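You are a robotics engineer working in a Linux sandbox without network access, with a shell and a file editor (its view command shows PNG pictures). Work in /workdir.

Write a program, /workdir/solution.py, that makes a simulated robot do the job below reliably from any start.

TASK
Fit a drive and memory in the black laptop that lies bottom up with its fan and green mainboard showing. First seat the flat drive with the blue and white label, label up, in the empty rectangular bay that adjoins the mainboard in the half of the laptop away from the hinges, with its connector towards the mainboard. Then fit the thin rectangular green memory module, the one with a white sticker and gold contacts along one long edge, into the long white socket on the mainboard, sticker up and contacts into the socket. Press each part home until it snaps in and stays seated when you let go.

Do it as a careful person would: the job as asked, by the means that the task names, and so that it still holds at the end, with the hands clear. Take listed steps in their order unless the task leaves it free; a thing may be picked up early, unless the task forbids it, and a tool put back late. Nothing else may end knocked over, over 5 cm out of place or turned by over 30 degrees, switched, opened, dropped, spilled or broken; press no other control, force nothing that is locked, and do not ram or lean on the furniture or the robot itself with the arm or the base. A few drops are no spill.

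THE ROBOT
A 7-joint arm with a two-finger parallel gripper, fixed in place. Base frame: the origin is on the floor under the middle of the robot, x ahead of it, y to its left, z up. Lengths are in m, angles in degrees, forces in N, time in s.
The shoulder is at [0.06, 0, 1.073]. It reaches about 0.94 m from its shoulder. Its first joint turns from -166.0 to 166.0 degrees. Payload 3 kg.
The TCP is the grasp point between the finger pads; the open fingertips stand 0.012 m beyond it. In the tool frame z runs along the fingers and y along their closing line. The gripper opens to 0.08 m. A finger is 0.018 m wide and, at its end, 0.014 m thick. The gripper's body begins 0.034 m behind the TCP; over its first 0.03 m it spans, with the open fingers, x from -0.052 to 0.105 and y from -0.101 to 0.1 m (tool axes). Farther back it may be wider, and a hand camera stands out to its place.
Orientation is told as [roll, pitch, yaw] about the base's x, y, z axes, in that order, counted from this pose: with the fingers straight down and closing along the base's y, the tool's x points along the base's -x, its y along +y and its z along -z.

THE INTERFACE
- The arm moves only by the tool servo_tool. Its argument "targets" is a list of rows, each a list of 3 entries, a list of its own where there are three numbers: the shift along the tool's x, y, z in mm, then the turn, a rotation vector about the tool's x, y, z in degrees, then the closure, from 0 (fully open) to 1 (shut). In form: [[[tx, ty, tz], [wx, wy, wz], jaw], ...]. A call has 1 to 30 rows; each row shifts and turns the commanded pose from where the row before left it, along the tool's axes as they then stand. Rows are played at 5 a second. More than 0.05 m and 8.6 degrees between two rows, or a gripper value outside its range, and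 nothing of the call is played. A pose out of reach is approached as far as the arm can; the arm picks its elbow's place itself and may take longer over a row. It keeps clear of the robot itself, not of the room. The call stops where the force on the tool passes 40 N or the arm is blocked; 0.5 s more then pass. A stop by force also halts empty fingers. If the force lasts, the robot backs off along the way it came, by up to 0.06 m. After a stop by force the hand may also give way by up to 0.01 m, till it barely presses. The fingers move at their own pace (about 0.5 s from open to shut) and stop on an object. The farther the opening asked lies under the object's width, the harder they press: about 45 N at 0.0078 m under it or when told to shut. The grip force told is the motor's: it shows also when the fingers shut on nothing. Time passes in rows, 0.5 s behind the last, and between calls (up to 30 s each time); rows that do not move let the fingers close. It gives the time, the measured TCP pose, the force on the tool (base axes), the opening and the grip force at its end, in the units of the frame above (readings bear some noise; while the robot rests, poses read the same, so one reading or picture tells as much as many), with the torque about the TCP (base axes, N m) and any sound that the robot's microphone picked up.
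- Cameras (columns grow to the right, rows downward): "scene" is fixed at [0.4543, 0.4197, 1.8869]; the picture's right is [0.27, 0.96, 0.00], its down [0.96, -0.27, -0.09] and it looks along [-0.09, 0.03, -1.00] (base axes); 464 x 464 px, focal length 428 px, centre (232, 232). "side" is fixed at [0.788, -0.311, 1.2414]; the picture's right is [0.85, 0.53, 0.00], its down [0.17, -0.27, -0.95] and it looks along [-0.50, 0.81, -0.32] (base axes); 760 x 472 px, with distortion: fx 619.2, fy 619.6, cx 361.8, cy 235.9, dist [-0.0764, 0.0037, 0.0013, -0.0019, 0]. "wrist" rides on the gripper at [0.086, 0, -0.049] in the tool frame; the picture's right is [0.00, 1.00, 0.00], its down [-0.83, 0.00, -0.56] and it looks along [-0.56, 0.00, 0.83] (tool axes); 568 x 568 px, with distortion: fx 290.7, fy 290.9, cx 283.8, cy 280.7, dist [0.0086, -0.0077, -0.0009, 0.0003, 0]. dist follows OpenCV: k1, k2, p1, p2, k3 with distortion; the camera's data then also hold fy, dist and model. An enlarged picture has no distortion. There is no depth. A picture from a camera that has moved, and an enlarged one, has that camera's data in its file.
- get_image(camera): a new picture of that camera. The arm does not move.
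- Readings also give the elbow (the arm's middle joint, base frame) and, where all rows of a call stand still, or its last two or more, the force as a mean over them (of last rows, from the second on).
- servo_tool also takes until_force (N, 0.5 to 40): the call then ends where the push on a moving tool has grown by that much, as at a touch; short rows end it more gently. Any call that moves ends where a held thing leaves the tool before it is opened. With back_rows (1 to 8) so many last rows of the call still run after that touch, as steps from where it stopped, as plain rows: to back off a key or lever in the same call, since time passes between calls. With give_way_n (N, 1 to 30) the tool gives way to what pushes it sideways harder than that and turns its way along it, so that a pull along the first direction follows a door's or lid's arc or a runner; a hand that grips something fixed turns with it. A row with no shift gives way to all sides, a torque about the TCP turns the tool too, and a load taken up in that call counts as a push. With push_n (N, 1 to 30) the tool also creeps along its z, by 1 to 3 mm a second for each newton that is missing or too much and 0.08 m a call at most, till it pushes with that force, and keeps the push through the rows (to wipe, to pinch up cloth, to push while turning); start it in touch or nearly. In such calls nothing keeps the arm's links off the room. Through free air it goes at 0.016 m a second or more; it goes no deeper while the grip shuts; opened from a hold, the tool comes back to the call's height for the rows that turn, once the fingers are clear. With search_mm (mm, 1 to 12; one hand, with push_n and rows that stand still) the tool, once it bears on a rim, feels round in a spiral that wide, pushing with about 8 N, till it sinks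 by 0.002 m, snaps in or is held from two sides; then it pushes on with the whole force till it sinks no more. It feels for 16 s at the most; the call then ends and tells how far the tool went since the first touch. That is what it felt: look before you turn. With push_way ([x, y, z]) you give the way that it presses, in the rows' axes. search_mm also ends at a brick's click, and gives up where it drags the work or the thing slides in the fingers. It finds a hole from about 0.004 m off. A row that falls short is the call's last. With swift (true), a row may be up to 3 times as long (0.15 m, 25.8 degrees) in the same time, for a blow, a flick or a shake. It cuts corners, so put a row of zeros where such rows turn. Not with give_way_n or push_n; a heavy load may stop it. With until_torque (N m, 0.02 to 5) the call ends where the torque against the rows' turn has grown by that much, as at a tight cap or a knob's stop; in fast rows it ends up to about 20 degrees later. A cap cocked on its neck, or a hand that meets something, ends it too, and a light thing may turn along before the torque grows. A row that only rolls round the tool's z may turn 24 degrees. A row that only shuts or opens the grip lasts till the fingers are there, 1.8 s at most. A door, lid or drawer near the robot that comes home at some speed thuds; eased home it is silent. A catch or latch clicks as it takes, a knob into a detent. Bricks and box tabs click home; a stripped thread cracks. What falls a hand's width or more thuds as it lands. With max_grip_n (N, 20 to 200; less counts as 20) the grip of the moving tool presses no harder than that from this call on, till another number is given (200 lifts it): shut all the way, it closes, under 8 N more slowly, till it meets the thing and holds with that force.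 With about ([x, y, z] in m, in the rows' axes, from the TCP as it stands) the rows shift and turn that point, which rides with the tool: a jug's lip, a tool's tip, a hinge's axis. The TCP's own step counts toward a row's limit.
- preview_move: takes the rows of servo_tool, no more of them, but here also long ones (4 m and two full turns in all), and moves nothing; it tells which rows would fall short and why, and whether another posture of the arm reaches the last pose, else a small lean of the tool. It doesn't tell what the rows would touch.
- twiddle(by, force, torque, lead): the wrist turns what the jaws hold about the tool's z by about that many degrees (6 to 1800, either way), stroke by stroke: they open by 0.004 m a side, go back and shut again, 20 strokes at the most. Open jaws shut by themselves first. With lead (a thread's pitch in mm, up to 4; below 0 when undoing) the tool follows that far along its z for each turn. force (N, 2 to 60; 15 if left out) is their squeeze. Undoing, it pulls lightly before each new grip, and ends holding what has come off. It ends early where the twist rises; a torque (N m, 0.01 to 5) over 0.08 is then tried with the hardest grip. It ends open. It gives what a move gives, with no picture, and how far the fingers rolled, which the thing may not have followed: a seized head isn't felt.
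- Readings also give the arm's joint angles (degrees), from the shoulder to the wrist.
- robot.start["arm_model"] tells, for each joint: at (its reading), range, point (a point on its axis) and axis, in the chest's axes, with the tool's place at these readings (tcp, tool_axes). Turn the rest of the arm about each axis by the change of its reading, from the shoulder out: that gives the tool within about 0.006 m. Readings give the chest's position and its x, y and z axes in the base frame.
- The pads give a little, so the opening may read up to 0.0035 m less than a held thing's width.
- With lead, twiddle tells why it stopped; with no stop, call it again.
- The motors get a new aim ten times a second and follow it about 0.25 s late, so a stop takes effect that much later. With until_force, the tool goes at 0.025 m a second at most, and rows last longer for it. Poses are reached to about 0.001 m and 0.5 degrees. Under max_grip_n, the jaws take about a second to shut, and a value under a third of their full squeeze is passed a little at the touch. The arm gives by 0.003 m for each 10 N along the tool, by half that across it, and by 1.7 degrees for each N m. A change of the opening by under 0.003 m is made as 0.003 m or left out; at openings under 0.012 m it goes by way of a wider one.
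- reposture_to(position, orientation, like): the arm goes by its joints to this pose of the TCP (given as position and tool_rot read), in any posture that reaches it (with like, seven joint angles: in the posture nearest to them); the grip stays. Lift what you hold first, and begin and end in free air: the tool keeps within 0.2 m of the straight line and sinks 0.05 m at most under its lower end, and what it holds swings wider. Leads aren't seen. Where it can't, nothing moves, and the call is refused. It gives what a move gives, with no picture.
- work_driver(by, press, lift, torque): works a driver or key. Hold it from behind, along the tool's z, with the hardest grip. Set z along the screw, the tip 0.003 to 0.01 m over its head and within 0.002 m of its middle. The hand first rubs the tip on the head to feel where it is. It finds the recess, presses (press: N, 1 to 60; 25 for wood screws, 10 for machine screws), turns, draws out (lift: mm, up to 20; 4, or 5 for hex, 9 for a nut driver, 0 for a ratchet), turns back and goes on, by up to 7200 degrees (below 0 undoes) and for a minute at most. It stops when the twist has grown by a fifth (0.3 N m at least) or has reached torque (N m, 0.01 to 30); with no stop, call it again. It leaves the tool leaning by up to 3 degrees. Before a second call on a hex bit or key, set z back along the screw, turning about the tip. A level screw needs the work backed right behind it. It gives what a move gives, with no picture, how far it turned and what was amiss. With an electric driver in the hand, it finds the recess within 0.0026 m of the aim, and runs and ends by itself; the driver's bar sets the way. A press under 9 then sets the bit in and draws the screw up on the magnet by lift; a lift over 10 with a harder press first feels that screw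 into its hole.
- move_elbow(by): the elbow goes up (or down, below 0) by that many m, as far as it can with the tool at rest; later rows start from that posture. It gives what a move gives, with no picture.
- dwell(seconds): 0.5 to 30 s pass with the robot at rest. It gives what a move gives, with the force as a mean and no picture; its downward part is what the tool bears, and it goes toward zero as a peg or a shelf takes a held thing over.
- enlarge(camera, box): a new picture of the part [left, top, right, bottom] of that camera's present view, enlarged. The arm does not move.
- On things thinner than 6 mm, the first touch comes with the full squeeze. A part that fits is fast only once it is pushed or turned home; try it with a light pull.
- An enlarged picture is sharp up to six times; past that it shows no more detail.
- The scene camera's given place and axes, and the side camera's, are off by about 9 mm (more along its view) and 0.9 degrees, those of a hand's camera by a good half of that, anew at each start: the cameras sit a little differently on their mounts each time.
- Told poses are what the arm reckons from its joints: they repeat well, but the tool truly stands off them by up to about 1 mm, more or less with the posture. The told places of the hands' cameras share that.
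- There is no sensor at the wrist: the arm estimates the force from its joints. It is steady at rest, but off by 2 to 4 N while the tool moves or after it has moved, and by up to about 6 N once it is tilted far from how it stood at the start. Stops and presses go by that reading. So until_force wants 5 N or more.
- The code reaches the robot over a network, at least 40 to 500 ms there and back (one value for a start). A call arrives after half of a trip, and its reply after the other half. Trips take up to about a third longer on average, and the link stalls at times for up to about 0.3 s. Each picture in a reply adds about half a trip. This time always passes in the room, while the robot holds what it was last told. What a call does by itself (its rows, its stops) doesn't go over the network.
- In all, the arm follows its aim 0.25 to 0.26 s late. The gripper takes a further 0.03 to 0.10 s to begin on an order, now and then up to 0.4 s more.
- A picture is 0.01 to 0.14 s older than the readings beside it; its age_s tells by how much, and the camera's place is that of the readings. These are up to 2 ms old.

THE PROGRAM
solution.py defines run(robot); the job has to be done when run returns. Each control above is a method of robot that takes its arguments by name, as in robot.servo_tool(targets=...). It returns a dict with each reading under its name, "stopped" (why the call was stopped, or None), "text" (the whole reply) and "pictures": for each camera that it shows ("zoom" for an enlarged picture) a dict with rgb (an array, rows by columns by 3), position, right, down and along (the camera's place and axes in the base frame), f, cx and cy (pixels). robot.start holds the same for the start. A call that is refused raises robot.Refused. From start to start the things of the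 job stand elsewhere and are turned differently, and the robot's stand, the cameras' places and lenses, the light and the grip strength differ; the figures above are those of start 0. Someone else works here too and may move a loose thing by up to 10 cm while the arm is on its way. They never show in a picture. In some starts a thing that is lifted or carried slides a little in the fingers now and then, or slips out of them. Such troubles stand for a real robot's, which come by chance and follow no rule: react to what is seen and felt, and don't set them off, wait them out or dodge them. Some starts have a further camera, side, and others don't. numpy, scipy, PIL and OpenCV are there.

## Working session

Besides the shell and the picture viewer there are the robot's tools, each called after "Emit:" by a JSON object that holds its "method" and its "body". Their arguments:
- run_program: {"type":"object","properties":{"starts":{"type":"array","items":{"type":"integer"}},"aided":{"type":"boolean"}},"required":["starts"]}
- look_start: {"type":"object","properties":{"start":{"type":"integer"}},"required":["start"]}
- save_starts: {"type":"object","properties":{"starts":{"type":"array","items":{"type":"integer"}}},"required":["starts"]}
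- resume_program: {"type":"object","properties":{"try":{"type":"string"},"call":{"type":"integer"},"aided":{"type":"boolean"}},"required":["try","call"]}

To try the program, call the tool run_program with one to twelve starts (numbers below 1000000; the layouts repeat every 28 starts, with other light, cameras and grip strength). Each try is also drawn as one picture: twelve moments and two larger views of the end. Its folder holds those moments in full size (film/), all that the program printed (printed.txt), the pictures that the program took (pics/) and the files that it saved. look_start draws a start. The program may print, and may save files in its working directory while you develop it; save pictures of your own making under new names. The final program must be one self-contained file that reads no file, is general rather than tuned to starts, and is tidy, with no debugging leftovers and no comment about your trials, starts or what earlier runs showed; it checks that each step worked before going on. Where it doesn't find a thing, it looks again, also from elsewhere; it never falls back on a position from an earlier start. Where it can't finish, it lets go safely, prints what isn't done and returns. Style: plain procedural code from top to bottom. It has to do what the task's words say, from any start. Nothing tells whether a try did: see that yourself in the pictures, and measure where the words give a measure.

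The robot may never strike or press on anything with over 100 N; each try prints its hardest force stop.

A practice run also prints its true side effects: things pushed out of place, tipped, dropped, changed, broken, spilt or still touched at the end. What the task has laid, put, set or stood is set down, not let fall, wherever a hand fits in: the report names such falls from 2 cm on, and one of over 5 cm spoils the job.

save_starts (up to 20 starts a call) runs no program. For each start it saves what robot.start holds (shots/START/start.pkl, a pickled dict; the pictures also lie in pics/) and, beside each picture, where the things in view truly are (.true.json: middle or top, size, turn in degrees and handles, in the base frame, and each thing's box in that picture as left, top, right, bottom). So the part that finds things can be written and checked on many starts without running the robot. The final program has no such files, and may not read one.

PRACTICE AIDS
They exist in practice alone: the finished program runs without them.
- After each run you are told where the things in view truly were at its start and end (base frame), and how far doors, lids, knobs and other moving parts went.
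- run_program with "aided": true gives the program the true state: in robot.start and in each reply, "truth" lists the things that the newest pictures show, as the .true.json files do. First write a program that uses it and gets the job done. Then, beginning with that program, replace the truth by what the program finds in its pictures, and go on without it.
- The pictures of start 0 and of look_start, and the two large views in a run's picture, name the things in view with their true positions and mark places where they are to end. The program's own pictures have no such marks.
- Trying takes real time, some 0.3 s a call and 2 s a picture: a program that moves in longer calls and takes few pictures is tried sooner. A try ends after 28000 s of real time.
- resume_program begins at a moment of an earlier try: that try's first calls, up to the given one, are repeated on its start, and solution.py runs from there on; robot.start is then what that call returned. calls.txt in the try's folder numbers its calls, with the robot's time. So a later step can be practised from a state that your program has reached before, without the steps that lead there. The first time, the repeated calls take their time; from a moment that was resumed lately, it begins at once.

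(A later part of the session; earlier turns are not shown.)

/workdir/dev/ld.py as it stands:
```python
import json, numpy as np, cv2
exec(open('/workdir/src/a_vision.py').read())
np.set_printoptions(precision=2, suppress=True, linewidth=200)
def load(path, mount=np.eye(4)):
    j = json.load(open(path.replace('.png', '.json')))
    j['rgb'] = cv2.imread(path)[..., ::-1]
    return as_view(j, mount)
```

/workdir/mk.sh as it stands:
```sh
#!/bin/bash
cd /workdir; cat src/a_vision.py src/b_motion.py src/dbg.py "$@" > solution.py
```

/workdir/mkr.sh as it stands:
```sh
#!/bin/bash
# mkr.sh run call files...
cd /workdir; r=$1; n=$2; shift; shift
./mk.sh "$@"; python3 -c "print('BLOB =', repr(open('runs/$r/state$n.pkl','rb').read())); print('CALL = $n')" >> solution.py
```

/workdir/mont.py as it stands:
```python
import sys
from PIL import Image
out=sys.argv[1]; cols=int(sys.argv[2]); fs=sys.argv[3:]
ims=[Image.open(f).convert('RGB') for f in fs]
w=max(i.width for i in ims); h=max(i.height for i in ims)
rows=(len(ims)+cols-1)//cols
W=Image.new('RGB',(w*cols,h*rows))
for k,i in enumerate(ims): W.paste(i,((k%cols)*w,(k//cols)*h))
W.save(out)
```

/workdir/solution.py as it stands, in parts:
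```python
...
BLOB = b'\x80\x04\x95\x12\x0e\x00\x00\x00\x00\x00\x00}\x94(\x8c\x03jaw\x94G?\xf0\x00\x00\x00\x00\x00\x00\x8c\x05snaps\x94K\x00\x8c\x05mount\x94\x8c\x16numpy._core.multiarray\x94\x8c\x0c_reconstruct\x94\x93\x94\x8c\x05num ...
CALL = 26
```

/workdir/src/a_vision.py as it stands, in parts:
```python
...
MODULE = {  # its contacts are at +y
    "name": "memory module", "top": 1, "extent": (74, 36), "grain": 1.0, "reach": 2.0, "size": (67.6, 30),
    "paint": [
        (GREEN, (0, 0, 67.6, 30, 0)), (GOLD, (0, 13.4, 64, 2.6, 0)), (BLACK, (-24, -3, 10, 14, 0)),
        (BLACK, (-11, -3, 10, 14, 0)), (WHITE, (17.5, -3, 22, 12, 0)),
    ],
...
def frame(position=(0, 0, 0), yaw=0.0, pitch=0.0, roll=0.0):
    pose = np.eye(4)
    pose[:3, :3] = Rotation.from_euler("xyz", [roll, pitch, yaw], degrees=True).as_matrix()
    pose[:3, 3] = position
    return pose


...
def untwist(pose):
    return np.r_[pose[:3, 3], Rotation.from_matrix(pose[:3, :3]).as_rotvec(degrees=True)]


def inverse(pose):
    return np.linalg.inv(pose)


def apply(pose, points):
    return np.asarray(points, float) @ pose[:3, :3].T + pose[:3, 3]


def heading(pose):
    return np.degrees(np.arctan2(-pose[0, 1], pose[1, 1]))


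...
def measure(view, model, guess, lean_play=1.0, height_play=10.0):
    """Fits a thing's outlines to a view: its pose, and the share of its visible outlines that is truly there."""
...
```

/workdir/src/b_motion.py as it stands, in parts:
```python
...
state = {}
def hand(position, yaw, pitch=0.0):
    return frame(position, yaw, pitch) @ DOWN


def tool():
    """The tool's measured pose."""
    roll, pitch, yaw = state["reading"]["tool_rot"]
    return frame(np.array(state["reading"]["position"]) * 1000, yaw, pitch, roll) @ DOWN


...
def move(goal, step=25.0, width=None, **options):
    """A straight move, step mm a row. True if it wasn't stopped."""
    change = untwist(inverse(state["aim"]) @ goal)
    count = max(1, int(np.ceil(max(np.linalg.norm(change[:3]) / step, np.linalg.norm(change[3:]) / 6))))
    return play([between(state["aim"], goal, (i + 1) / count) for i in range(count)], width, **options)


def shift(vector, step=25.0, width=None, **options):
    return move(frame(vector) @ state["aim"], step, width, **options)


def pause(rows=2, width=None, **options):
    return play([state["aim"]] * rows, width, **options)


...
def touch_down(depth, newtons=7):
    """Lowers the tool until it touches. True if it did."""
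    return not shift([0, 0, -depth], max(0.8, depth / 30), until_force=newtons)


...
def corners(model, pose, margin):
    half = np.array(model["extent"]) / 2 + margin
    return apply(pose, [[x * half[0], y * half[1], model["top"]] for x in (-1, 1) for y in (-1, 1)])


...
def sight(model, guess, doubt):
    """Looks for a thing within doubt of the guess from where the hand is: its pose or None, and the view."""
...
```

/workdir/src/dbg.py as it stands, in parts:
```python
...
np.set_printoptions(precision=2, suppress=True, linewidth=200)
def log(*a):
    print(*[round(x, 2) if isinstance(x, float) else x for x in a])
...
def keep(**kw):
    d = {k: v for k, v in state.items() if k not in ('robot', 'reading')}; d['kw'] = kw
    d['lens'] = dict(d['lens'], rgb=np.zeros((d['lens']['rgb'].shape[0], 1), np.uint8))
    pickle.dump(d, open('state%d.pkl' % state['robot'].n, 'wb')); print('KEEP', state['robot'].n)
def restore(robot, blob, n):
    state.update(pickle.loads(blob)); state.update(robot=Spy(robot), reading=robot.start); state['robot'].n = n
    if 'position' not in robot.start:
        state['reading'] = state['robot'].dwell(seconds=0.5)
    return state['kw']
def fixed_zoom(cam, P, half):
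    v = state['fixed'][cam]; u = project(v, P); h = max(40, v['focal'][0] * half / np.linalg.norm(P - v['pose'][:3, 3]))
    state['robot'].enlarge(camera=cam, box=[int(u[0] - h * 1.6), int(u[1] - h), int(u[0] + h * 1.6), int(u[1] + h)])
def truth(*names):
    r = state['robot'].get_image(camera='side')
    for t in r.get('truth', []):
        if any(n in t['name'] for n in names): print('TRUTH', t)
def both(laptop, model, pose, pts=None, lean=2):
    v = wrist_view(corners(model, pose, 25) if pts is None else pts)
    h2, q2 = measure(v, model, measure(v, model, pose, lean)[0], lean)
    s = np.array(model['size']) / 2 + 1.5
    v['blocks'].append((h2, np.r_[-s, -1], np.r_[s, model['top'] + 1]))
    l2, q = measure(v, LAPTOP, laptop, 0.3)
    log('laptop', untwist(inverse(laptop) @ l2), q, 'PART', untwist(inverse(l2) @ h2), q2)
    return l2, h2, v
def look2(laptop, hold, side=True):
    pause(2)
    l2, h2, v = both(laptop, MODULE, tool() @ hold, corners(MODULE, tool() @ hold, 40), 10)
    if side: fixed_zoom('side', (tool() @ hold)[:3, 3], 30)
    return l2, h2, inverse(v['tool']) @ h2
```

```bash
cd /workdir && python3 mont.py /tmp/m.png 2 $(ls runs/013_start23/pics/*.png | tail -4)
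```

```text
(no output)
```

View /tmp/m.png

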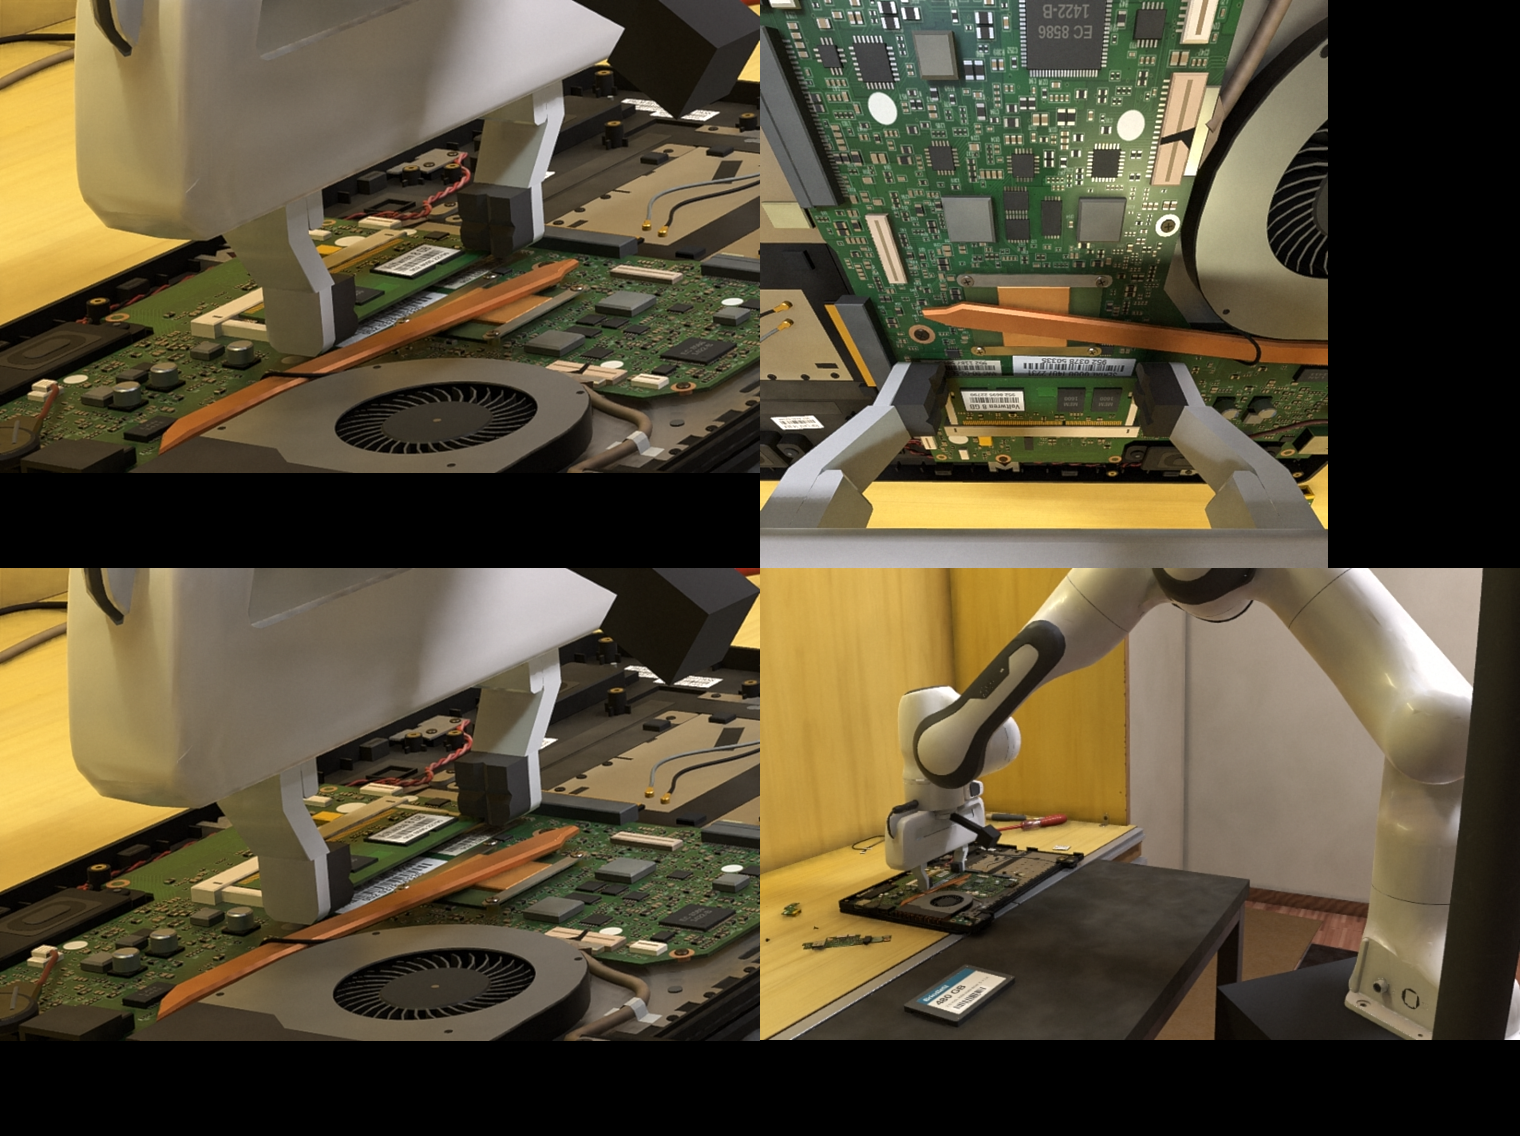

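```bash
cd /workdir && cat > src/exp5.py <<'E'

def run(robot):
    k = restore(robot, BLOB, CALL); laptop, hold = k['laptop'], k['hold']
    touch_down(12, 6)
    shift(laptop[:3, 1] * 3, 0.5)
    l2, h2, hold = look2(laptop, hold, 0)
    pause(3, width=74)
    shift([0, 0, 25], 5); pause()
    l2, h2, v = both(laptop, MODULE, h2, corners(MODULE, h2, 40), 10)
    fixed_zoom('side', h2[:3, 3], 25)
    L = frame(l2[:3, 3], heading(l2)); state['ref'] = L
    move(hand(apply(L, [-36.4, 45, 18 + 12 + 6]), heading(L) + 90), 5, width=0); pause()
    keep(laptop=L, module=h2)
    touch_down(12, 6)
    for i in range(9):
        shift([0, 0, -1])
        if state['snaps']: break
    shift([0, 0, 40], 5, width=0); pause(3, width=80)
    l2, h2, v = both(laptop, MODULE, h2, corners(MODULE, h2, 40), 10)
    fixed_zoom('side', h2[:3, 3], 25)
    truth('mem', 'mod', 'RAM', 'opened')
E
./mkr.sh 013_start23 35 src/exp5.py
```

```text
(no output)
```

Emit:
{"method": "resume_program", "body": {"try": "013_start23", "call": 35, "aided": true}}

```text
start 23: the program ran to its end; ended at 77 s after 26 calls; force stops 0; side effects: none; picture: runs/014_start23/film.png
truly, at the start (base frame, m): opened laptop middle [0.494, 0.473, 0.814], turned -41.0 degrees; 8 GB memory module middle [0.318, 0.318, 0.801], turned -45.0 degrees; cooling fan middle [0.389, 0.522, 0.814], turned to -0.0 degrees (shut 0.0, open 360.0); laptop lid middle [0.5, 0.479, 0.803], turned to -0.0 degrees (shut 0.0, open 135.0); black aerial lead middle [0.568, 0.407, 0.811]; grey aerial lead middle [0.574, 0.41, 0.811]; clock battery lead middle [0.435, 0.611, 0.818]; clock battery middle [0.406, 0.621, 0.819], turned -41.0 degrees; 480 GB drive middle [0.148, 0.53, 0.803], turned -45.0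 degrees; wireless card middle [0.643, 0.293, 0.801], turned -33.0 degrees; usb board middle [0.338, 0.657, 0.803], turned 174.0 degrees
truly, at the end (base frame, m): opened laptop middle [0.495, 0.473, 0.814], turned -42.0 degrees; 8 GB memory module middle [0.5, 0.534, 0.816], turned -42.0 degrees; laptop lid middle [0.5, 0.48, 0.803], turned to -0.0 degrees (shut 0.0, open 135.0); black aerial plug middle [0.535, 0.448, 0.811], turned -17.0 degrees; grey aerial plug middle [0.542, 0.452, 0.811], turned -10.0 degrees; clock battery plug middle [0.452, 0.612, 0.816], turned -42.0 degrees; clock battery lead middle [0.435, 0.612, 0.818]; cooling fan middle [0.389, 0.522, 0.814], turned to -0.0 degrees (shut 0.0, open 360.0); clock battery middle [0.406, 0.621, 0.819], turned -42.0 degrees; black aerial lead middle [0.569, 0.408, 0.811]; grey aerial lead middle [0.574, 0.41, 0.811]; usb board middle [0.338, 0.657, 0.803], turned 174.0 degrees; power jack board middle [0.474, 0.739, 0.803], turned -113.0 degrees; wireless card middle [0.643, 0.293, 0.801], turned -33.0 degrees; small mainboard plug middle [0.752, 0.655, 0.801], turned -13.0 degrees; wide mainboard plug middle [0.78, 0.647, 0.801], turned -29.0 degrees
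truly, parts that move: cooling fan turns from 0 (shut) to 360 (open) degrees: -0 at the start, -0 to -0 on the way, -0 at the end; laptop lid turns from 0 (shut) to 135 (open) degrees: -0 at the start, -0 to -0 on the way, -0 at the end
{'until_force': 6} stopped in row 8: F changed by as much as was asked; line 
 #37 t55 L [-37.2  33.8  28.4] [-0.3, 0.7, 48.6] F [ 0.  -2.  -0.4] w66.3 g33 q4 96 q7 7   
 #38 t56 L [-37.2  33.8  28.4] [-0.3, 0.7, 48.6] F [ 0.1 -1.9 -0.3] w66.3 g33 q4 96 q7 7   
laptop [-0.71  0.02 -0.26 -0.07  0.01 -0.06] 0.97 PART [-36.23  49.33  16.91  -0.71  -0.02   0.41] 0.98
 #40 t58 L [-38.6  34.   28.5] [-0.2, 0.9, 48.7] F [-2.2 -2.2  0.9] w74.6 g1 q4 96 q7 7   
 #41 t59 L [-37.4  35.   53.9] [-0.2, 0.8, 48.4] F [0.6 1.1 0. ] w74.4 g0 q4 96 q7 7   
 #42 t60 L [-37.5  35.1  53.8] [-0.2, 0.8, 48.4] F [0.6 1.1 0. ] w74.4 g0 q4 96 q7 7   
laptop [-0.54  0.57 -0.07 -0.04 -0.01 -0.08] 0.99 PART [-36.3   49.6   16.38   0.26  -0.21  -0.02] 0.98
 #45 t62 L [-36.2  44.2  36.1] [0.1, 0.4, 48.3] F [0.6 0.2 0.4] w0.0 g23 q4 94 q7 7   
 #46 t63 L [-36.1  44.1  36.1] [0.1, 0.3, 48.3] F [0.7 0.1 0.2] w0.0 g23 q4 94 q7 7   
KEEP 46
 #47 t66 L [-36.3  44.4  30.8] [0.1, 0.3, 48.3] F [-0.6 -0.1  1.4] w0.0 g24 q4 94 q7 7 {'until_force': 6} stopped in row 12: F changed by as much as was asked; line 
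 #48 t67 L [-36.4  44.5  30.7] [0.1, 0.3, 48.3] F [-0.5 -0.3  3. ] w0.0 g23 q4 94 q7 7   
 #49 t68 L [-36.4  44.5  30.6] [0.1, 0.3, 48.3] F [-0.4 -1.3  5. ] w0.0 g23 q4 94 q7 7   
 #50 t68 L [-36.4  44.5  30.6] [0.1, 0.2, 48.3] F [-0.3 -2.3  7. ] w0.0 g23 q4 94 q7 7   
 #51 t69 L [-36.4  44.5  30.5] [0.1, 0.2, 48.3] F [-0.3 -3.3  8.8] w0.0 g23 q4 94 q7 7   
 #52 t70 L [-36.4  44.5  30.5] [0.1, 0.2, 48.3] F [-0.3 -4.2 10.6] w0.0 g23 q4 94 q7 7   
 #53 t70 L [-36.4  44.5  30.4] [0.1, 0.2, 48.3] F [-0.2 -5.2 12.4] w0.0 g23 q4 94 q7 7   
 #54 t71 L [-36.4  44.5  30.4] [0.1, 0.1, 48.3] F [-0.2 -6.2 14.4] w0.0 g23 q4 94 q7 7   
 #55 t72 L [-36.4  44.5  30.3] [0.1, -0.1, 48.3] F [-0.  -6.9 16.5] w0.0 g23 q4 94 q7 7   
 #56 t73 L [-36.4  44.5  30.1] [0.1, -0.1, 48.3] F [-0.1 -7.9 17.8] w0.0 g23 q4 94 q7 7   
 #57 t75 L [-36.   44.   62.1] [0.0, 0.1, 48.3] F [-1.1  1.2 -1.3] w0.0 g23 q4 94 q7 7   {'heard': 'snap'}
 #58 t76 L [-36.   44.   61.9] [0.0, 0.1, 48.3] F [-1.   1.1 -1.2] w80.1 g0 q4 94 q7 7   
laptop [-0.35  0.44 -0.14 -0.01  0.1  -0.  ] 1.0 PART [-36.41  49.61  15.3    0.16  -0.32  -0.4 ] 0.96
TRUTH {'name': 'opened laptop', 'centre': [0.495, 0.473, 0.814], 'size': [0.34, 0.236, 0.014], 'yaw': -42.0, 'tilt': 0, 'foot_top_z': [0.807, 0.821]}
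TRUTH {'name': '8 GB memory module', 'centre': [0.5, 0.534, 0.816], 'size': [0.068, 0.03, 0.002], 'yaw': -42.0, 'tilt': 0, 'foot_top_z': [0.815, 0.817]}
```

```bash
cd /workdir && python3 mont.py /tmp/m.png 2 $(ls runs/014_start23/pics/*.png | tail -5 | head -4)
```

```text
(no output)
```

View /tmp/m.png

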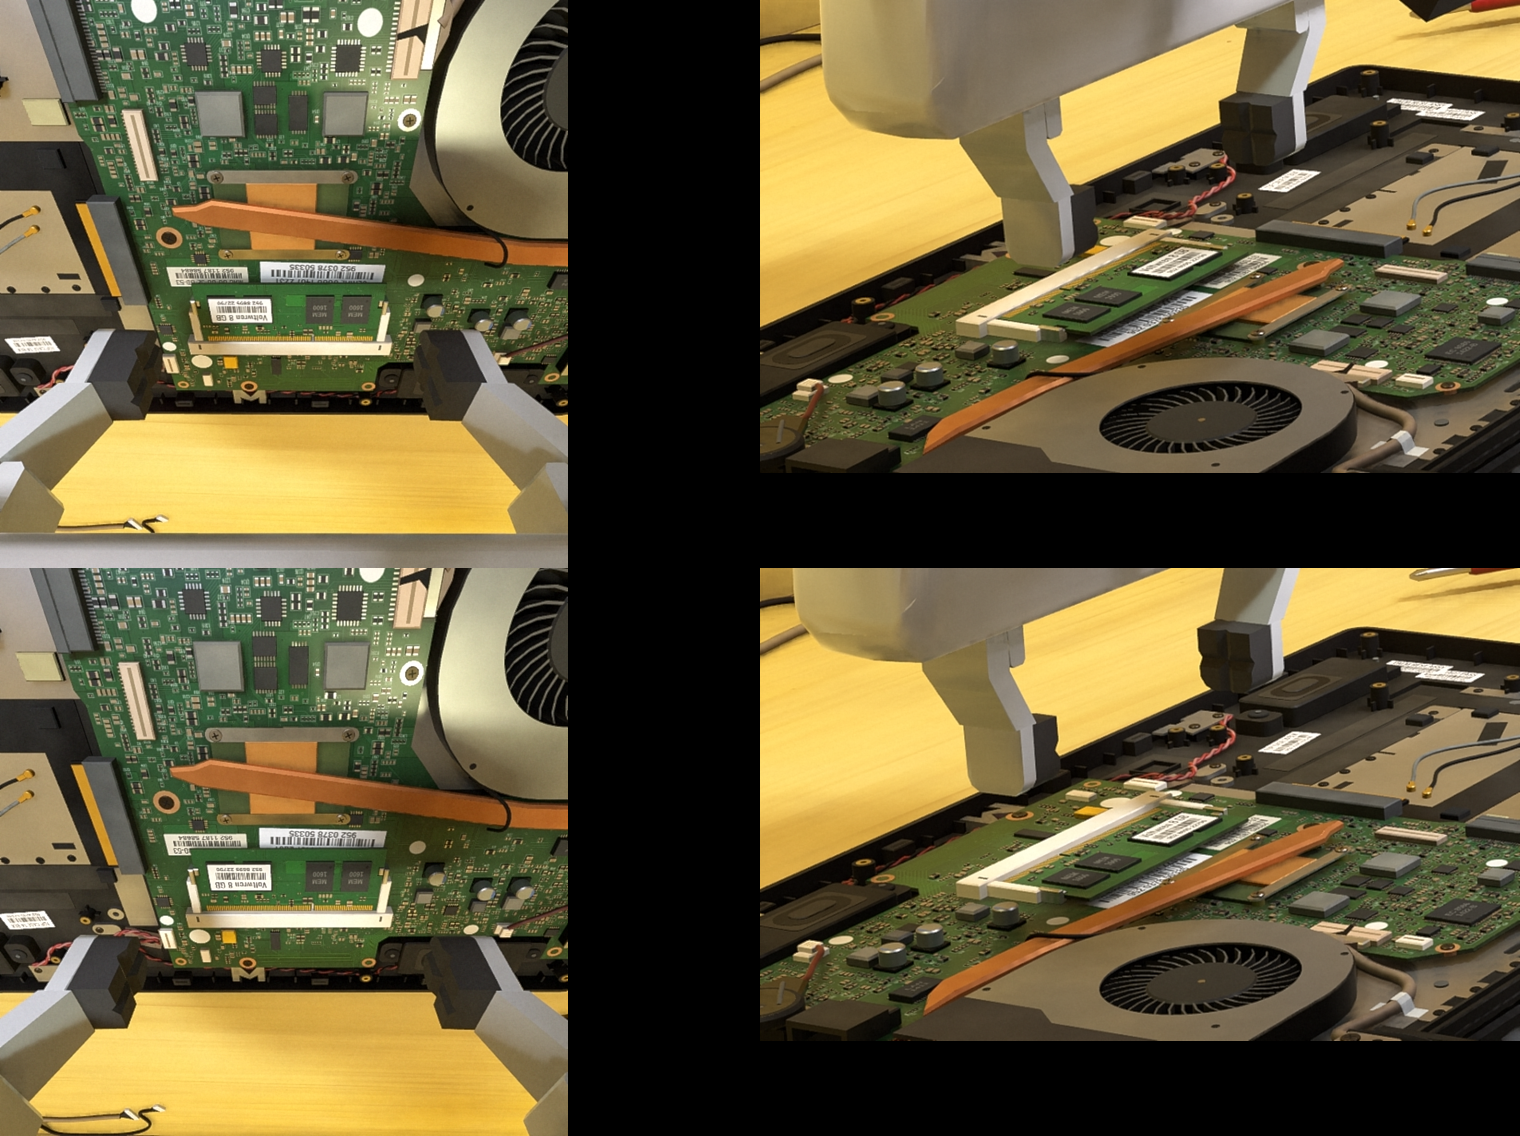

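```bash
cd /workdir && cat > src/exp5.py <<'E'

def run(robot):
    k = restore(robot, BLOB, CALL); laptop, hold = k['laptop'], k['hold']
    home = state['aim']
    for dx in (0.7, 1.5, -1.5):
        move(frame(laptop[:3, 0] * dx + laptop[:3, 1] * 0.5) @ home, 5)
        touch_down(12, 6)
        l2, h2, hold = look2(laptop, hold, 0)
        if dx > 0: shift([0, 0, 5])
    pause(3, width=74)
    shift([0, 0, 25], 5); pause()
    l2, h2, v = both(laptop, MODULE, h2, corners(MODULE, h2, 40), 10)
    L = frame(l2[:3, 3], heading(l2)); state['ref'] = L
    for y in (30, 35, 38, 42, 50):
        move(hand(apply(L, [-36.4, y, 18 + 12 + 3]), heading(L) + 90), 5, width=74); pause()
        touch_down(12, 6); shift([0, 0, 8])
    shift([0, 0, 15], 5); pause()
    l2, h2, v = both(laptop, MODULE, h2, corners(MODULE, h2, 40), 10)
    move(hand(apply(L, [-36.4, 47, 18 + 12 + 6]), heading(L) + 90), 5, width=0); pause()
    keep(laptop=L, module=h2)
    touch_down(12, 6)
    for i in range(7):
        shift([0, 0, -2])
        if state['snaps']: break
    shift([0, 0, 40], 5, width=0); pause(3, width=80)
    l2, h2, v = both(laptop, MODULE, h2, corners(MODULE, h2, 40), 10)
    fixed_zoom('side', h2[:3, 3], 25)
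E
./mkr.sh 013_start23 35 src/exp5.py
```

```text
(no output)
```

Emit:
{"method": "resume_program", "body": {"try": "013_start23", "call": 35}}

```text
start 23: the program ran to its end; ended at 111 s after 55 calls; force stops 0; side effects: none; picture: runs/015_start23/film.png
truly, at the start (base frame, m): opened laptop middle [0.494, 0.473, 0.814], turned -41.0 degrees; 8 GB memory module middle [0.318, 0.318, 0.801], turned -45.0 degrees; cooling fan middle [0.389, 0.522, 0.814], turned to -0.0 degrees (shut 0.0, open 360.0); laptop lid middle [0.5, 0.479, 0.803], turned to -0.0 degrees (shut 0.0, open 135.0); black aerial lead middle [0.568, 0.407, 0.811]; grey aerial lead middle [0.574, 0.41, 0.811]; clock battery lead middle [0.435, 0.611, 0.818]; clock battery middle [0.406, 0.621, 0.819], turned -41.0 degrees; 480 GB drive middle [0.148, 0.53, 0.803], turned -45.0 degrees; wireless card middle [0.643, 0.293, 0.801], turned -33.0 degrees; usb board middle [0.338, 0.657, 0.803], turned 174.0 degrees
truly, at the end (base frame, m): opened laptop middle [0.494, 0.473, 0.814], turned -41.0 degrees; 8 GB memory module middle [0.497, 0.532, 0.817], turned -43.0 degrees; laptop lid middle [0.5, 0.479, 0.803], turned to -0.0 degrees (shut 0.0, open 135.0); grey aerial plug middle [0.542, 0.452, 0.811], turned -10.0 degrees; black aerial plug middle [0.534, 0.448, 0.811], turned -17.0 degrees; clock battery plug middle [0.452, 0.612, 0.816], turned -41.0 degrees; clock battery lead middle [0.435, 0.611, 0.818]; cooling fan middle [0.389, 0.522, 0.814], turned to 0.0 degrees (shut 0.0, open 360.0); clock battery middle [0.406, 0.621, 0.819], turned -41.0 degrees; black aerial lead middle [0.568, 0.407, 0.811]; grey aerial lead middle [0.574, 0.41,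 0.811]; usb board middle [0.338, 0.657, 0.803], turned 174.0 degrees; power jack board middle [0.474, 0.739, 0.803], turned -113.0 degrees; wireless card middle [0.643, 0.293, 0.801], turned -33.0 degrees; small mainboard plug middle [0.752, 0.655, 0.801], turned -13.0 degrees; wide mainboard plug middle [0.78, 0.647, 0.801], turned -29.0 degrees
truly, parts that move: cooling fan turns from 0 (shut) to 360 (open) degrees: -0 at the start, -0 to -0 on the way, 0 at the end; laptop lid turns from 0 (shut) to 135 (open) degrees: -0 at the start, -0 to -0 on the way, -0 at the end
 36.9  39.1] [0.1, 0.0, 48.5] F [1.2 2.3 1. ] w74.4 g0 q4 96 q7 7   
 #66 t86 L [-35.9  41.2  33.2] [0.1, 0.0, 48.5] F [2.3 1.4 1. ] w74.4 g0 q4 95 q7 7   
 #67 t87 L [-35.9  41.1  33.3] [0.1, 0.0, 48.4] F [2.3 1.2 0.8] w74.4 g0 q4 95 q7 7   
 #68 t89 L [-35.9  41.2  31.3] [0.5, -0.1, 48.6] F [1.5 0.7 1.8] w74.4 g0 q4 95 q7 6 {'until_force': 6} stopped in row 7: F changed by as much as was asked; line 
 #69 t89 L [-35.8  41.   38.9] [0.0, 0.1, 48.1] F [ 0.3  1.3 -1.5] w74.4 g0 q4 95 q7 7   
 #70 t91 L [-35.5  49.4  32.4] [0.0, 0.2, 48.1] F [ 0.6 -0.4  0.4] w74.4 g0 q4 93 q7 7   
 #71 t92 L [-35.4  49.3  32.5] [0.0, 0.2, 48.1] F [ 0.8 -0.3  0.3] w74.4 g0 q4 93 q7 7   
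 #72 t94 L [-35.5  49.4  31.2] [0.4, 0.1, 48.3] F [ 1.4 -0.2  0.2] w74.4 g0 q4 93 q7 7 {'until_force': 6} stopped in row 7: F changed by as much as was asked; line 
 #73 t94 L [-35.7  49.6  38.5] [0.0, 0.2, 48.2] F [ 1.3 -0.1  0.1] w74.4 g0 q4 93 q7 7   
 #74 t95 L [-36.1  49.3  53.9] [-0.1, 0.3, 48.2] F [ 1.7 -0.2 -0.3] w74.4 g0 q4 93 q7 7   
 #75 t96 L [-36.2  49.4  53.8] [-0.1, 0.3, 48.2] F [ 1.5 -0.2 -0.4] w74.4 g0 q4 93 q7 7   
laptop [-0.47  0.12 -0.12 -0.05  0.01 -0.01] 1.0 PART [-38.04  47.49  16.99   0.25   0.68  -0.92] 0.98
 #77 t98 L [-36.4  46.4  36. ] [-0.1, 0.3, 48.2] F [ 0.6 -0.5 -1. ] w0.0 g23 q4 94 q7 7   
 #78 t99 L [-36.4  46.4  36.2] [-0.1, 0.2, 48.2] F [ 0.5 -0.5 -1. ] w0.0 g23 q4 94 q7 7   
KEEP 78
 #79 t102 L [-36.1  46.3  31.4] [-0.1, 0.3, 48.2] F [ 1.3 -0.3  1.1] w0.0 g23 q4 93 q7 7 {'until_force': 6} stopped in row 10: F changed by as much as was asked; line 
 #80 t102 L [-36.1  46.4  31.2] [0.0, 0.2, 48.3] F [ 1.4 -1.   3.6] w0.0 g23 q4 93 q7 7   
 #81 t103 L [-36.1  46.6  31.1] [0.0, 0.1, 48.4] F [ 1.5 -2.7  7.2] w0.0 g23 q4 93 q7 7   
 #82 t104 L [-36.   46.8  30.6] [0.0, 0.1, 48.4] F [ 1.8 -4.1 10.3] w0.0 g23 q4 93 q7 7   
 #83 t104 L [-36.   47.   30.5] [0.0, 0.1, 48.5] F [ 1.9 -5.4 13. ] w0.0 g24 q4 93 q7 7   
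 #84 t105 L [-36.   47.   30.5] [0.0, 0.0, 48.4] F [ 2.5 -5.  15.9] w0.0 g23 q4 93 q7 7   
 #85 t106 L [-36.   47.   30.4] [0.0, -0.1, 48.4] F [ 2.7 -6.7 19.3] w0.0 g23 q4 93 q7 7   
 #86 t107 L [-36.   47.1  30.4] [0.1, -0.2, 48.3] F [ 1.2 -7.1 22.8] w0.0 g23 q4 93 q7 7   
 #87 t109 L [-36.1  46.6  57. ] [-0.1, 0.3, 48.2] F [ 1.4  1.5 -1.2] w0.0 g23 q4 94 q7 7   
 #88 t110 L [-36.3  46.6  57.1] [-0.1, 0.3, 48.2] F [ 1.4  1.5 -1.3] w80.1 g0 q4 94 q7 7   
laptop [-0.45  0.06 -0.08 -0.03  0.01 -0.03] 1.0 PART [-37.91  47.04  16.16   3.1    2.25  -1.72] 0.96
```

```bash
cd /workdir && grep -E "PART|until|heard" runs/015_start23/printed.txt | cut -c1-150
```

```text
 #37 t55 L [-37.2  33.7  27.7] [0.1, 0.2, 48.6] F [0.3 2.  0.5] w66.3 g33 q4 97 q7 7 {'until_force': 6} stopped in row 13: F changed by as much as was
laptop [-0.6  -0.02 -0.06 -0.08  0.02 -0.06] 0.97 PART [-36.2   49.1   16.94  -0.88  -0.51   0.04] 0.98
 #42 t60 L [-36.   32.6  28.8] [-0.1, 0.9, 48.6] F [1.1 0.9 1. ] w66.3 g32 q4 97 q7 7 {'until_force': 6} stopped in row 8: F changed by as much as was
laptop [-0.58  0.07 -0.16 -0.07  0.01 -0.07] 0.97 PART [-35.03  47.11  17.92  -1.08  -0.21   0.53] 0.97
 #47 t65 L [-39.4  32.3  29.2] [-0.1, 0.9, 48.7] F [ 0.5 -0.4  1.2] w66.3 g33 q4 97 q7 7 {'until_force': 6} stopped in row 10: F changed by as much as
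laptop [-0.62  0.07 -0.13 -0.07  0.02 -0.06] 0.97 PART [-38.05  47.32  18.16  -0.86  -1.05  -0.93] 0.98
laptop [-0.53 -0.1  -0.   -0.05 -0.   -0.04] 0.98 PART [-38.    47.49  17.02   0.25   0.6   -1.02] 0.96
 #56 t75 L [-36.5  29.6  29.7] [-0.3, 0.2, 48.0] F [-0.3  0.7  0.1] w74.4 g0 q4 98 q7 8 {'until_force': 6} stopped in row 8: F changed by as much as w
 #60 t80 L [-36.1  34.7  31.3] [0.3, -0.1, 48.3] F [0.1 0.6 0.8] w74.4 g0 q4 97 q7 7 {'until_force': 6} stopped in row 7: F changed by as much as was 
 #64 t84 L [-36.4  37.2  31.4] [0.2, 0.0, 48.5] F [ 0.7  0.6 -0.2] w74.4 g0 q4 96 q7 7 {'until_force': 6} stopped in row 7: F changed by as much as wa
 #68 t89 L [-35.9  41.2  31.3] [0.5, -0.1, 48.6] F [1.5 0.7 1.8] w74.4 g0 q4 95 q7 6 {'until_force': 6} stopped in row 7: F changed by as much as was 
 #72 t94 L [-35.5  49.4  31.2] [0.4, 0.1, 48.3] F [ 1.4 -0.2  0.2] w74.4 g0 q4 93 q7 7 {'until_force': 6} stopped in row 7: F changed by as much as wa
laptop [-0.47  0.12 -0.12 -0.05  0.01 -0.01] 1.0 PART [-38.04  47.49  16.99   0.25   0.68  -0.92] 0.98
 #79 t102 L [-36.1  46.3  31.4] [-0.1, 0.3, 48.2] F [ 1.3 -0.3  1.1] w0.0 g23 q4 93 q7 7 {'until_force': 6} stopped in row 10: F changed by as much as
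laptop [-0.45  0.06 -0.08 -0.03  0.01 -0.03] 1.0 PART [-37.91  47.04  16.16   3.1    2.25  -1.72] 0.96
```

```bash
cd /workdir && python3 - <<'E'
exec(open('/workdir/dev/ld.py').read())
import glob,pickle,time,itertools
DOWN = np.diag([-1.0, 1.0, -1.0, 1.0])
for r in ('012_start5','012_start8'):
  st=pickle.load(open('runs/%s/state26.pkl'%r,'rb'))
  for f in sorted(glob.glob('runs/%s/pics/*zoom.png'%r))[6:]:
    v=load(f,st['mount'])
    if v['rgb'].shape[0]!=568: continue
    T=v['told']@inverse(st['camera'])
    G=T@DOWN@frame(yaw=-90)
    res=[];t=time.time()
    for tilt,dy in itertools.product((-12,-6,0,6,12),(-3,0,3)):
      p,q=measure(v,MODULE,G@frame([0,14+dy,-11.3],0,0,tilt),10); p,q=measure(v,MODULE,p,10)
      res.append((q,untwist(inverse(G)@p)))
    res.sort(key=lambda a:-a[0]); print(f,res[0],[round(a[0],2) for a in res],round(time.time()-t,2))
E
```

```text
runs/012_start5/pics/023_zoom.png (0.8888888888888888, array([  0.75,  14.58, -11.18,   0.23,   0.91,  -0.49])) [0.89, 0.89, 0.89, 0.89, 0.89, 0.89, 0.89, 0.89, 0.89, 0.43, 0.37, 0.37, 0.36, 0.25, 0.25] 0.51
runs/012_start5/pics/027_zoom.png (0.8888888888888888, array([  0.79,  14.63, -11.19,   0.23,   0.98,  -0.4 ])) [0.89, 0.89, 0.89, 0.89, 0.89, 0.89, 0.89, 0.89, 0.89, 0.41, 0.38, 0.35, 0.34, 0.33, 0.25] 0.51
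runs/012_start5/pics/030_zoom.png (0.8333333333333334, array([  0.79,  14.35, -13.12,  -4.74,   0.5 ,  -0.2 ])) [0.83, 0.83, 0.83, 0.83, 0.83, 0.47, 0.47, 0.47, 0.44, 0.42, 0.42, 0.41, 0.36, 0.33, 0.3] 0.52
runs/012_start8/pics/024_zoom.png (0.8703703703703703, array([ -0.2 ,  13.73, -11.  ,   0.46,  -0.5 ,   0.05])) [0.87, 0.87, 0.87, 0.87, 0.87, 0.87, 0.87, 0.87, 0.87, 0.4, 0.37, 0.36, 0.31, 0.25, 0.22] 0.51
runs/012_start8/pics/028_zoom.png (0.7962962962962963, array([ -0.19,  13.68, -13.06,  -4.91,  -0.57,  -0.03])) [0.8, 0.8, 0.8, 0.8, 0.56, 0.34, 0.32, 0.31, 0.28, 0.28, 0.28, 0.25, 0.21, 0.18, 0.16] 0.52
runs/012_start8/pics/032_zoom.png (0.7870370370370371, array([ -0.2 ,  13.18, -14.26,  -9.05,  -0.07,   0.34])) [0.79, 0.44, 0.44, 0.44, 0.43, 0.43, 0.43, 0.41, 0.37, 0.32, 0.31, 0.28, 0.27, 0.27, 0.24] 0.49
```

```bash
cd /workdir && for r in 007_start0 008_start0 009_start0; do echo == $r; grep -nE "left|hold" runs/$r/printed.txt | cut -c1-200; done; grep -n "left" -B3 runs/007_start0/printed.txt | cut -c1-170 | head -30
```

```text
== 007_start0
19: #18 t38 B [182.7 566.6 853.3] [-0.1, -0.2, 134.8] F [-0.7 -0.6 -2.1] w58.2 g0 q4 119 q7 -33  stopped in row 5: the held thing left the tool; the commanded pose is now the measured one {'stopped in
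27:    hold = inverse(tool()) @ held; log('hold', untwist(DOWN @ hold))
== 008_start0
18: #17 t37 B [182.1 565.9 873.6] [-0.3, 0.1, 135.1] F [-0.2 -1.  -2.5] w58.1 g0 q4 120 q7 -34  stopped in row 6: the held thing left the tool; the commanded pose is now the measured one 
25: #24 t47 B [183.8 566.4 872.5] [0.1, 0.2, 137.5] F [ 0.2 -1.2 -2.2] w51.6 g0 q4 119 q7 -37  stopped in row 6: the held thing left the tool; the commanded pose is now the measured one 
34:hold [   0.46    0.05  -13.67    0.31    0.2  -179.95]
35: #33 t62 B [471.1 477.1 892. ] [-0.1, 0.4, 32.9] F [ 0.  -0.6  0.6] w0.0 g35 q4 108 q7 27  stopped in row 19: the held thing left the tool; the commanded pose is now the measured one 
37:hold [   0.46    0.05  -13.67    0.31    0.2  -179.95] 0.0
== 009_start0
17:hold [  0.4   -0.34 -13.21  -0.07   0.14  -0.29] 1.0
19:hold [  0.03  -0.18 -13.4   -0.04   0.15  -0.3 ] 1.0
21:hold [ -0.05  -0.25 -13.4   -0.02   0.15  -0.29] 1.0
23:hold [  0.01  -0.19 -13.39  -0.05   0.17  -0.28] 1.0
25:hold [  0.02  -0.16 -13.68  -0.04   0.07  -0.3 ] 1.0
27:hold [  0.09  -0.12 -13.6   -0.05   0.16  -0.29] 1.0
29:hold [  0.03  -0.19 -13.62  -0.06   0.14  -0.28] 1.0
31:hold [  0.42  -0.64 -13.17  -0.1    0.07  -0.21] 1.0
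33:hold [  0.18  -0.04 -13.18  -0.07   0.07  -0.26] 1.0
16- #15 t34 B [182.7 566.5 813. ] [0.0, -0.1, 134.8] F [-0.4 -1.2  0.1] w80.0 g0 q4 118 q7 -30   
17- #16 t36 B [182.6 566.9 812.9] [0.1, -0.1, 134.8] F [-0.7 -1.4  0.3] w69.0 g26 q4 118 q7 -30 {'max_grip_n': 30}  
18- #17 t37 B [182.6 566.9 812.9] [0.1, -0.1, 134.8] F [-0.6 -1.5  0.1] w69.0 g26 q4 118 q7 -30   
19: #18 t38 B [182.7 566.6 853.3] [-0.1, -0.2, 134.8] F [-0.7 -0.6 -2.1] w58.2 g0 q4 119 q7 -33  stopped in row 5: the held thing left the tool; the commanded pose is now
```

```bash
cd /workdir && cut -c1-140 runs/010_start1/printed.txt | grep -v TRUTH | sed -n 8,42p
```

```text
laptop [ 0.06  0.05 -0.61  0.08  0.02 -0.04] 1.0 PART [79.74 21.32 19.85 -0.06 -0.06  0.19] 1.0
 #22 t49 L [80.4 21.6 32.8] [0.0, 0.1, 31.7] F [-1.8 -0.6 -0.5] w69.0 g28 q4 92 q7 25   
KEEP 22
 #23 t53 L [80.1 21.5 25.4] [0.0, 0.1, 31.7] F [-2.9  1.  -0.3] w69.0 g28 q4 91 q7 26 {'until_force': 7} stopped in row 15: F changed by as 
laptop [ 0.27 -0.3   0.28 -0.1  -0.02  0.09] 0.96 PART [79.43 20.93 12.18  0.07 -0.02  0.11] 1.0
 #25 t54 L [80.1 21.5 25.3] [0.0, 0.0, 31.7] F [-3.2  0.8 -0.8] w69.0 g28 q4 92 q7 26   
 #26 t55 L [79.2 21.9 25.6] [0.0, 0.1, 31.7] F [-0.9 -0.   0.3] w69.0 g28 q4 91 q7 25   
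 #27 t56 L [77.3 21.4 25.5] [0.0, 0.1, 31.7] F [-0.6  1.4 -1.9] w69.0 g28 q4 91 q7 25   
 #28 t57 L [76.4 21.9 25.5] [0.0, 0.1, 31.7] F [-1.4 -0.4 -1.6] w69.0 g28 q4 90 q7 25   
 #29 t58 L [75.9 20.9 25.6] [0.0, 0.1, 31.7] F [-2.2 -0.1 -0.9] w69.0 g27 q4 90 q7 25   
 #30 t59 L [74.7 21.9 25.3] [0.0, 0.1, 31.7] F [-2.8 -0.2 -2. ] w69.0 g28 q4 90 q7 25   
 #31 t60 L [73.5 21.7 25.4] [0.0, 0.1, 31.7] F [-1.7  0.5 -1.9] w69.0 g28 q4 90 q7 25   
 #32 t60 L [73.5 21.4 25.5] [0.0, 0.2, 31.6] F [ 2.7  1.2 -1.7] w69.0 g28 q4 89 q7 25   
 #33 t61 L [73.5 21.4 25.5] [0.0, 0.2, 31.6] F [ 2.6  1.1 -1.7] w69.0 g28 q4 89 q7 25   
 #34 t62 L [73.4 21.5 25.5] [0.0, 0.2, 31.6] F [ 5.2  0.8 -1.2] w69.0 g28 q4 89 q7 25   
 #35 t63 L [72.1 21.3 25.6] [0.1, 0.3, 31.7] F [ 5.8  1.2 -1.5] w69.0 g28 q4 89 q7 25   {'heard': 'snap'}
 #36 t64 L [70.3 20.8 25.5] [0.1, 0.3, 31.7] F [ 6.1 -0.2 -1.3] w69.0 g28 q4 88 q7 25   
 #37 t65 L [69.4 21.3 25.6] [0.1, 0.3, 31.8] F [ 7.2 -0.2  0.5] w69.0 g28 q4 88 q7 25   
laptop [-3.47 -0.32  0.3   0.12  0.12  0.18] 0.95 PART [72.62 20.87 12.26 -0.24 -0.13 -0.  ] 1.0
 #41 t66 L [69.4 21.2 25.6] [0.1, 0.3, 31.8] F [ 3.3 -1.1 -0.7] w69.0 g28 q4 88 q7 25   
 #42 t68 L [68.8 21.6 25.4] [0.1, 0.3, 31.8] F [-2.4 -0.2 -0.9] w78.0 g0 q4 88 q7 25   
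 #43 t71 L [ 69.5  21.5 115.5] [0.1, 0.3, 31.8] F [-1.1  0.5 -2. ] w78.0 g0 q4 88 q7 24   
 #44 t72 L [ 69.1  21.9 115. ] [0.1, 0.3, 31.8] F [-1.4  0.3 -1.8] w78.0 g0 q4 88 q7 24   
laptop [-4.24 -0.43  0.33 -0.06  0.    0.22] 1.0 PART [81.91 20.7  12.16 -0.03 -1.25 -0.13] 0.76
 #46 t73 L [ 69.1  21.8 115. ] [0.1, 0.3, 31.8] F [-1.4  0.3 -1.7] w78.0 g0 q4 88 q7 24   
KEEP 46
```

```bash
cd /workdir && cat > src/exp5.py <<'E'

def run(robot):
    k = restore(robot, BLOB, CALL); L, h2 = k['laptop'], k['module']
    def drag(dx, dy, turn=0, press=1.5):
        nonlocal h2
        move(hand(apply(frame(h2[:3, 3], heading(h2)), [0, -3, 2 + 12 + 3]), heading(L) + 90), 5, width=0)
        touch_down(8, 6)
        shift([0, 0, -press])
        goal = frame(L[:3, :3] @ [dx, dy, 0]) @ state['aim'] @ frame(yaw=-turn)
        move(goal, 0.7); pause()
        move(frame([0, 0, 3]) @ tool())
        shift([0, 0, 22], 10); pause(3, width=78)
        l2, h2, v = both(L, MODULE, frame(L[:3, :3] @ [dx/2, dy/2, 0]) @ h2, corners(MODULE, h2, 40), 10)
        h2, _ = sight(MODULE, h2, 15); log('now', untwist(inverse(l2) @ h2))
    drag(2.6, 0)
    drag(0, 3.5)
    drag(0, -6)
    drag(0, 8)
    drag(0, -14)
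    drag(0, 16)
E
./mkr.sh 015_start23 78 src/exp5.py; cat > show.sh <<'E'
#!/bin/bash
# show.sh [run] [pattern]
r=${1:-$(ls /workdir/runs | tail -1)}; grep -E "${2:-.}" /workdir/runs/$r*/printed.txt | sed 's/F changed by as much as was asked; line/touch/' | cut -c1-${3:-150}
E
chmod +x show.sh
# keep the run's reply short: the log goes to a file in the run's folder
python3 - <<'E'
s=open('/workdir/src/dbg.py').read()
s=s.replace("def log(*a):","_out = open('log.txt', 'w', buffering=1)\n_print = print\ndef print(*a):\n    _print(*a, file=_out)\ndef log(*a):")
open('/workdir/src/dbg.py','w').write(s)
E
sed -i 's/printed.txt/log.txt/' show.sh; ./mkr.sh 015_start23 78 src/exp5.py
```

```text
(no output)
```

Emit:
{"method": "resume_program", "body": {"try": "015_start23", "call": 78}}

```text
start 23: the program ran to its end; ended at 172 s after 60 calls; force stops 0; side effects: none; picture: runs/016_start23/film.png
truly, at the start (base frame, m): opened laptop middle [0.494, 0.473, 0.814], turned -41.0 degrees; 8 GB memory module middle [0.318, 0.318, 0.801], turned -45.0 degrees; cooling fan middle [0.389, 0.522, 0.814], turned to -0.0 degrees (shut 0.0, open 360.0); laptop lid middle [0.5, 0.479, 0.803], turned to -0.0 degrees (shut 0.0, open 135.0); black aerial lead middle [0.568, 0.407, 0.811]; grey aerial lead middle [0.574, 0.41, 0.811]; clock battery lead middle [0.435, 0.611, 0.818]; clock battery middle [0.406, 0.621, 0.819], turned -41.0 degrees; 480 GB drive middle [0.148, 0.53, 0.803], turned -45.0 degrees; wireless card middle [0.643, 0.293, 0.801], turned -33.0 degrees; usb board middle [0.338, 0.657, 0.803], turned 174.0 degrees
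truly, at the end (base frame, m): opened laptop middle [0.494, 0.473, 0.814], turned -41.0 degrees; 8 GB memory module middle [0.5, 0.533, 0.817], turned -41.0 degrees; laptop lid middle [0.5, 0.479, 0.803], turned to -0.0 degrees (shut 0.0, open 135.0); clock battery plug middle [0.452, 0.612, 0.816], turned -41.0 degrees; grey aerial plug middle [0.542, 0.452, 0.811], turned -10.0 degrees; black aerial plug middle [0.534, 0.448, 0.811], turned -17.0 degrees; clock battery lead middle [0.435, 0.611, 0.818]; cooling fan middle [0.389, 0.522, 0.814], turned to 0.0 degrees (shut 0.0, open 360.0); clock battery middle [0.406, 0.621, 0.819], turned -41.0 degrees; black aerial lead middle [0.568, 0.407, 0.811]; grey aerial lead middle [0.574, 0.41, 0.811]; power jack board middle [0.474, 0.739, 0.803], turned -113.0 degrees; usb board middle [0.338, 0.657, 0.803], turned 174.0 degrees; small mainboard plug middle [0.752, 0.655, 0.801], turned -13.0 degrees; wireless card middle [0.643, 0.293, 0.801], turned -33.0 degrees; wide mainboard plug middle [0.78, 0.647, 0.801], turned -29.0 degrees
truly, parts that move: cooling fan turns from 0 (shut) to 360 (open) degrees: -0 at the start, -0 to -0 on the way, 0 at the end; laptop lid turns from 0 (shut) to 135 (open) degrees: -0 at the start, -0 to -0 on the way, -0 at the end
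```

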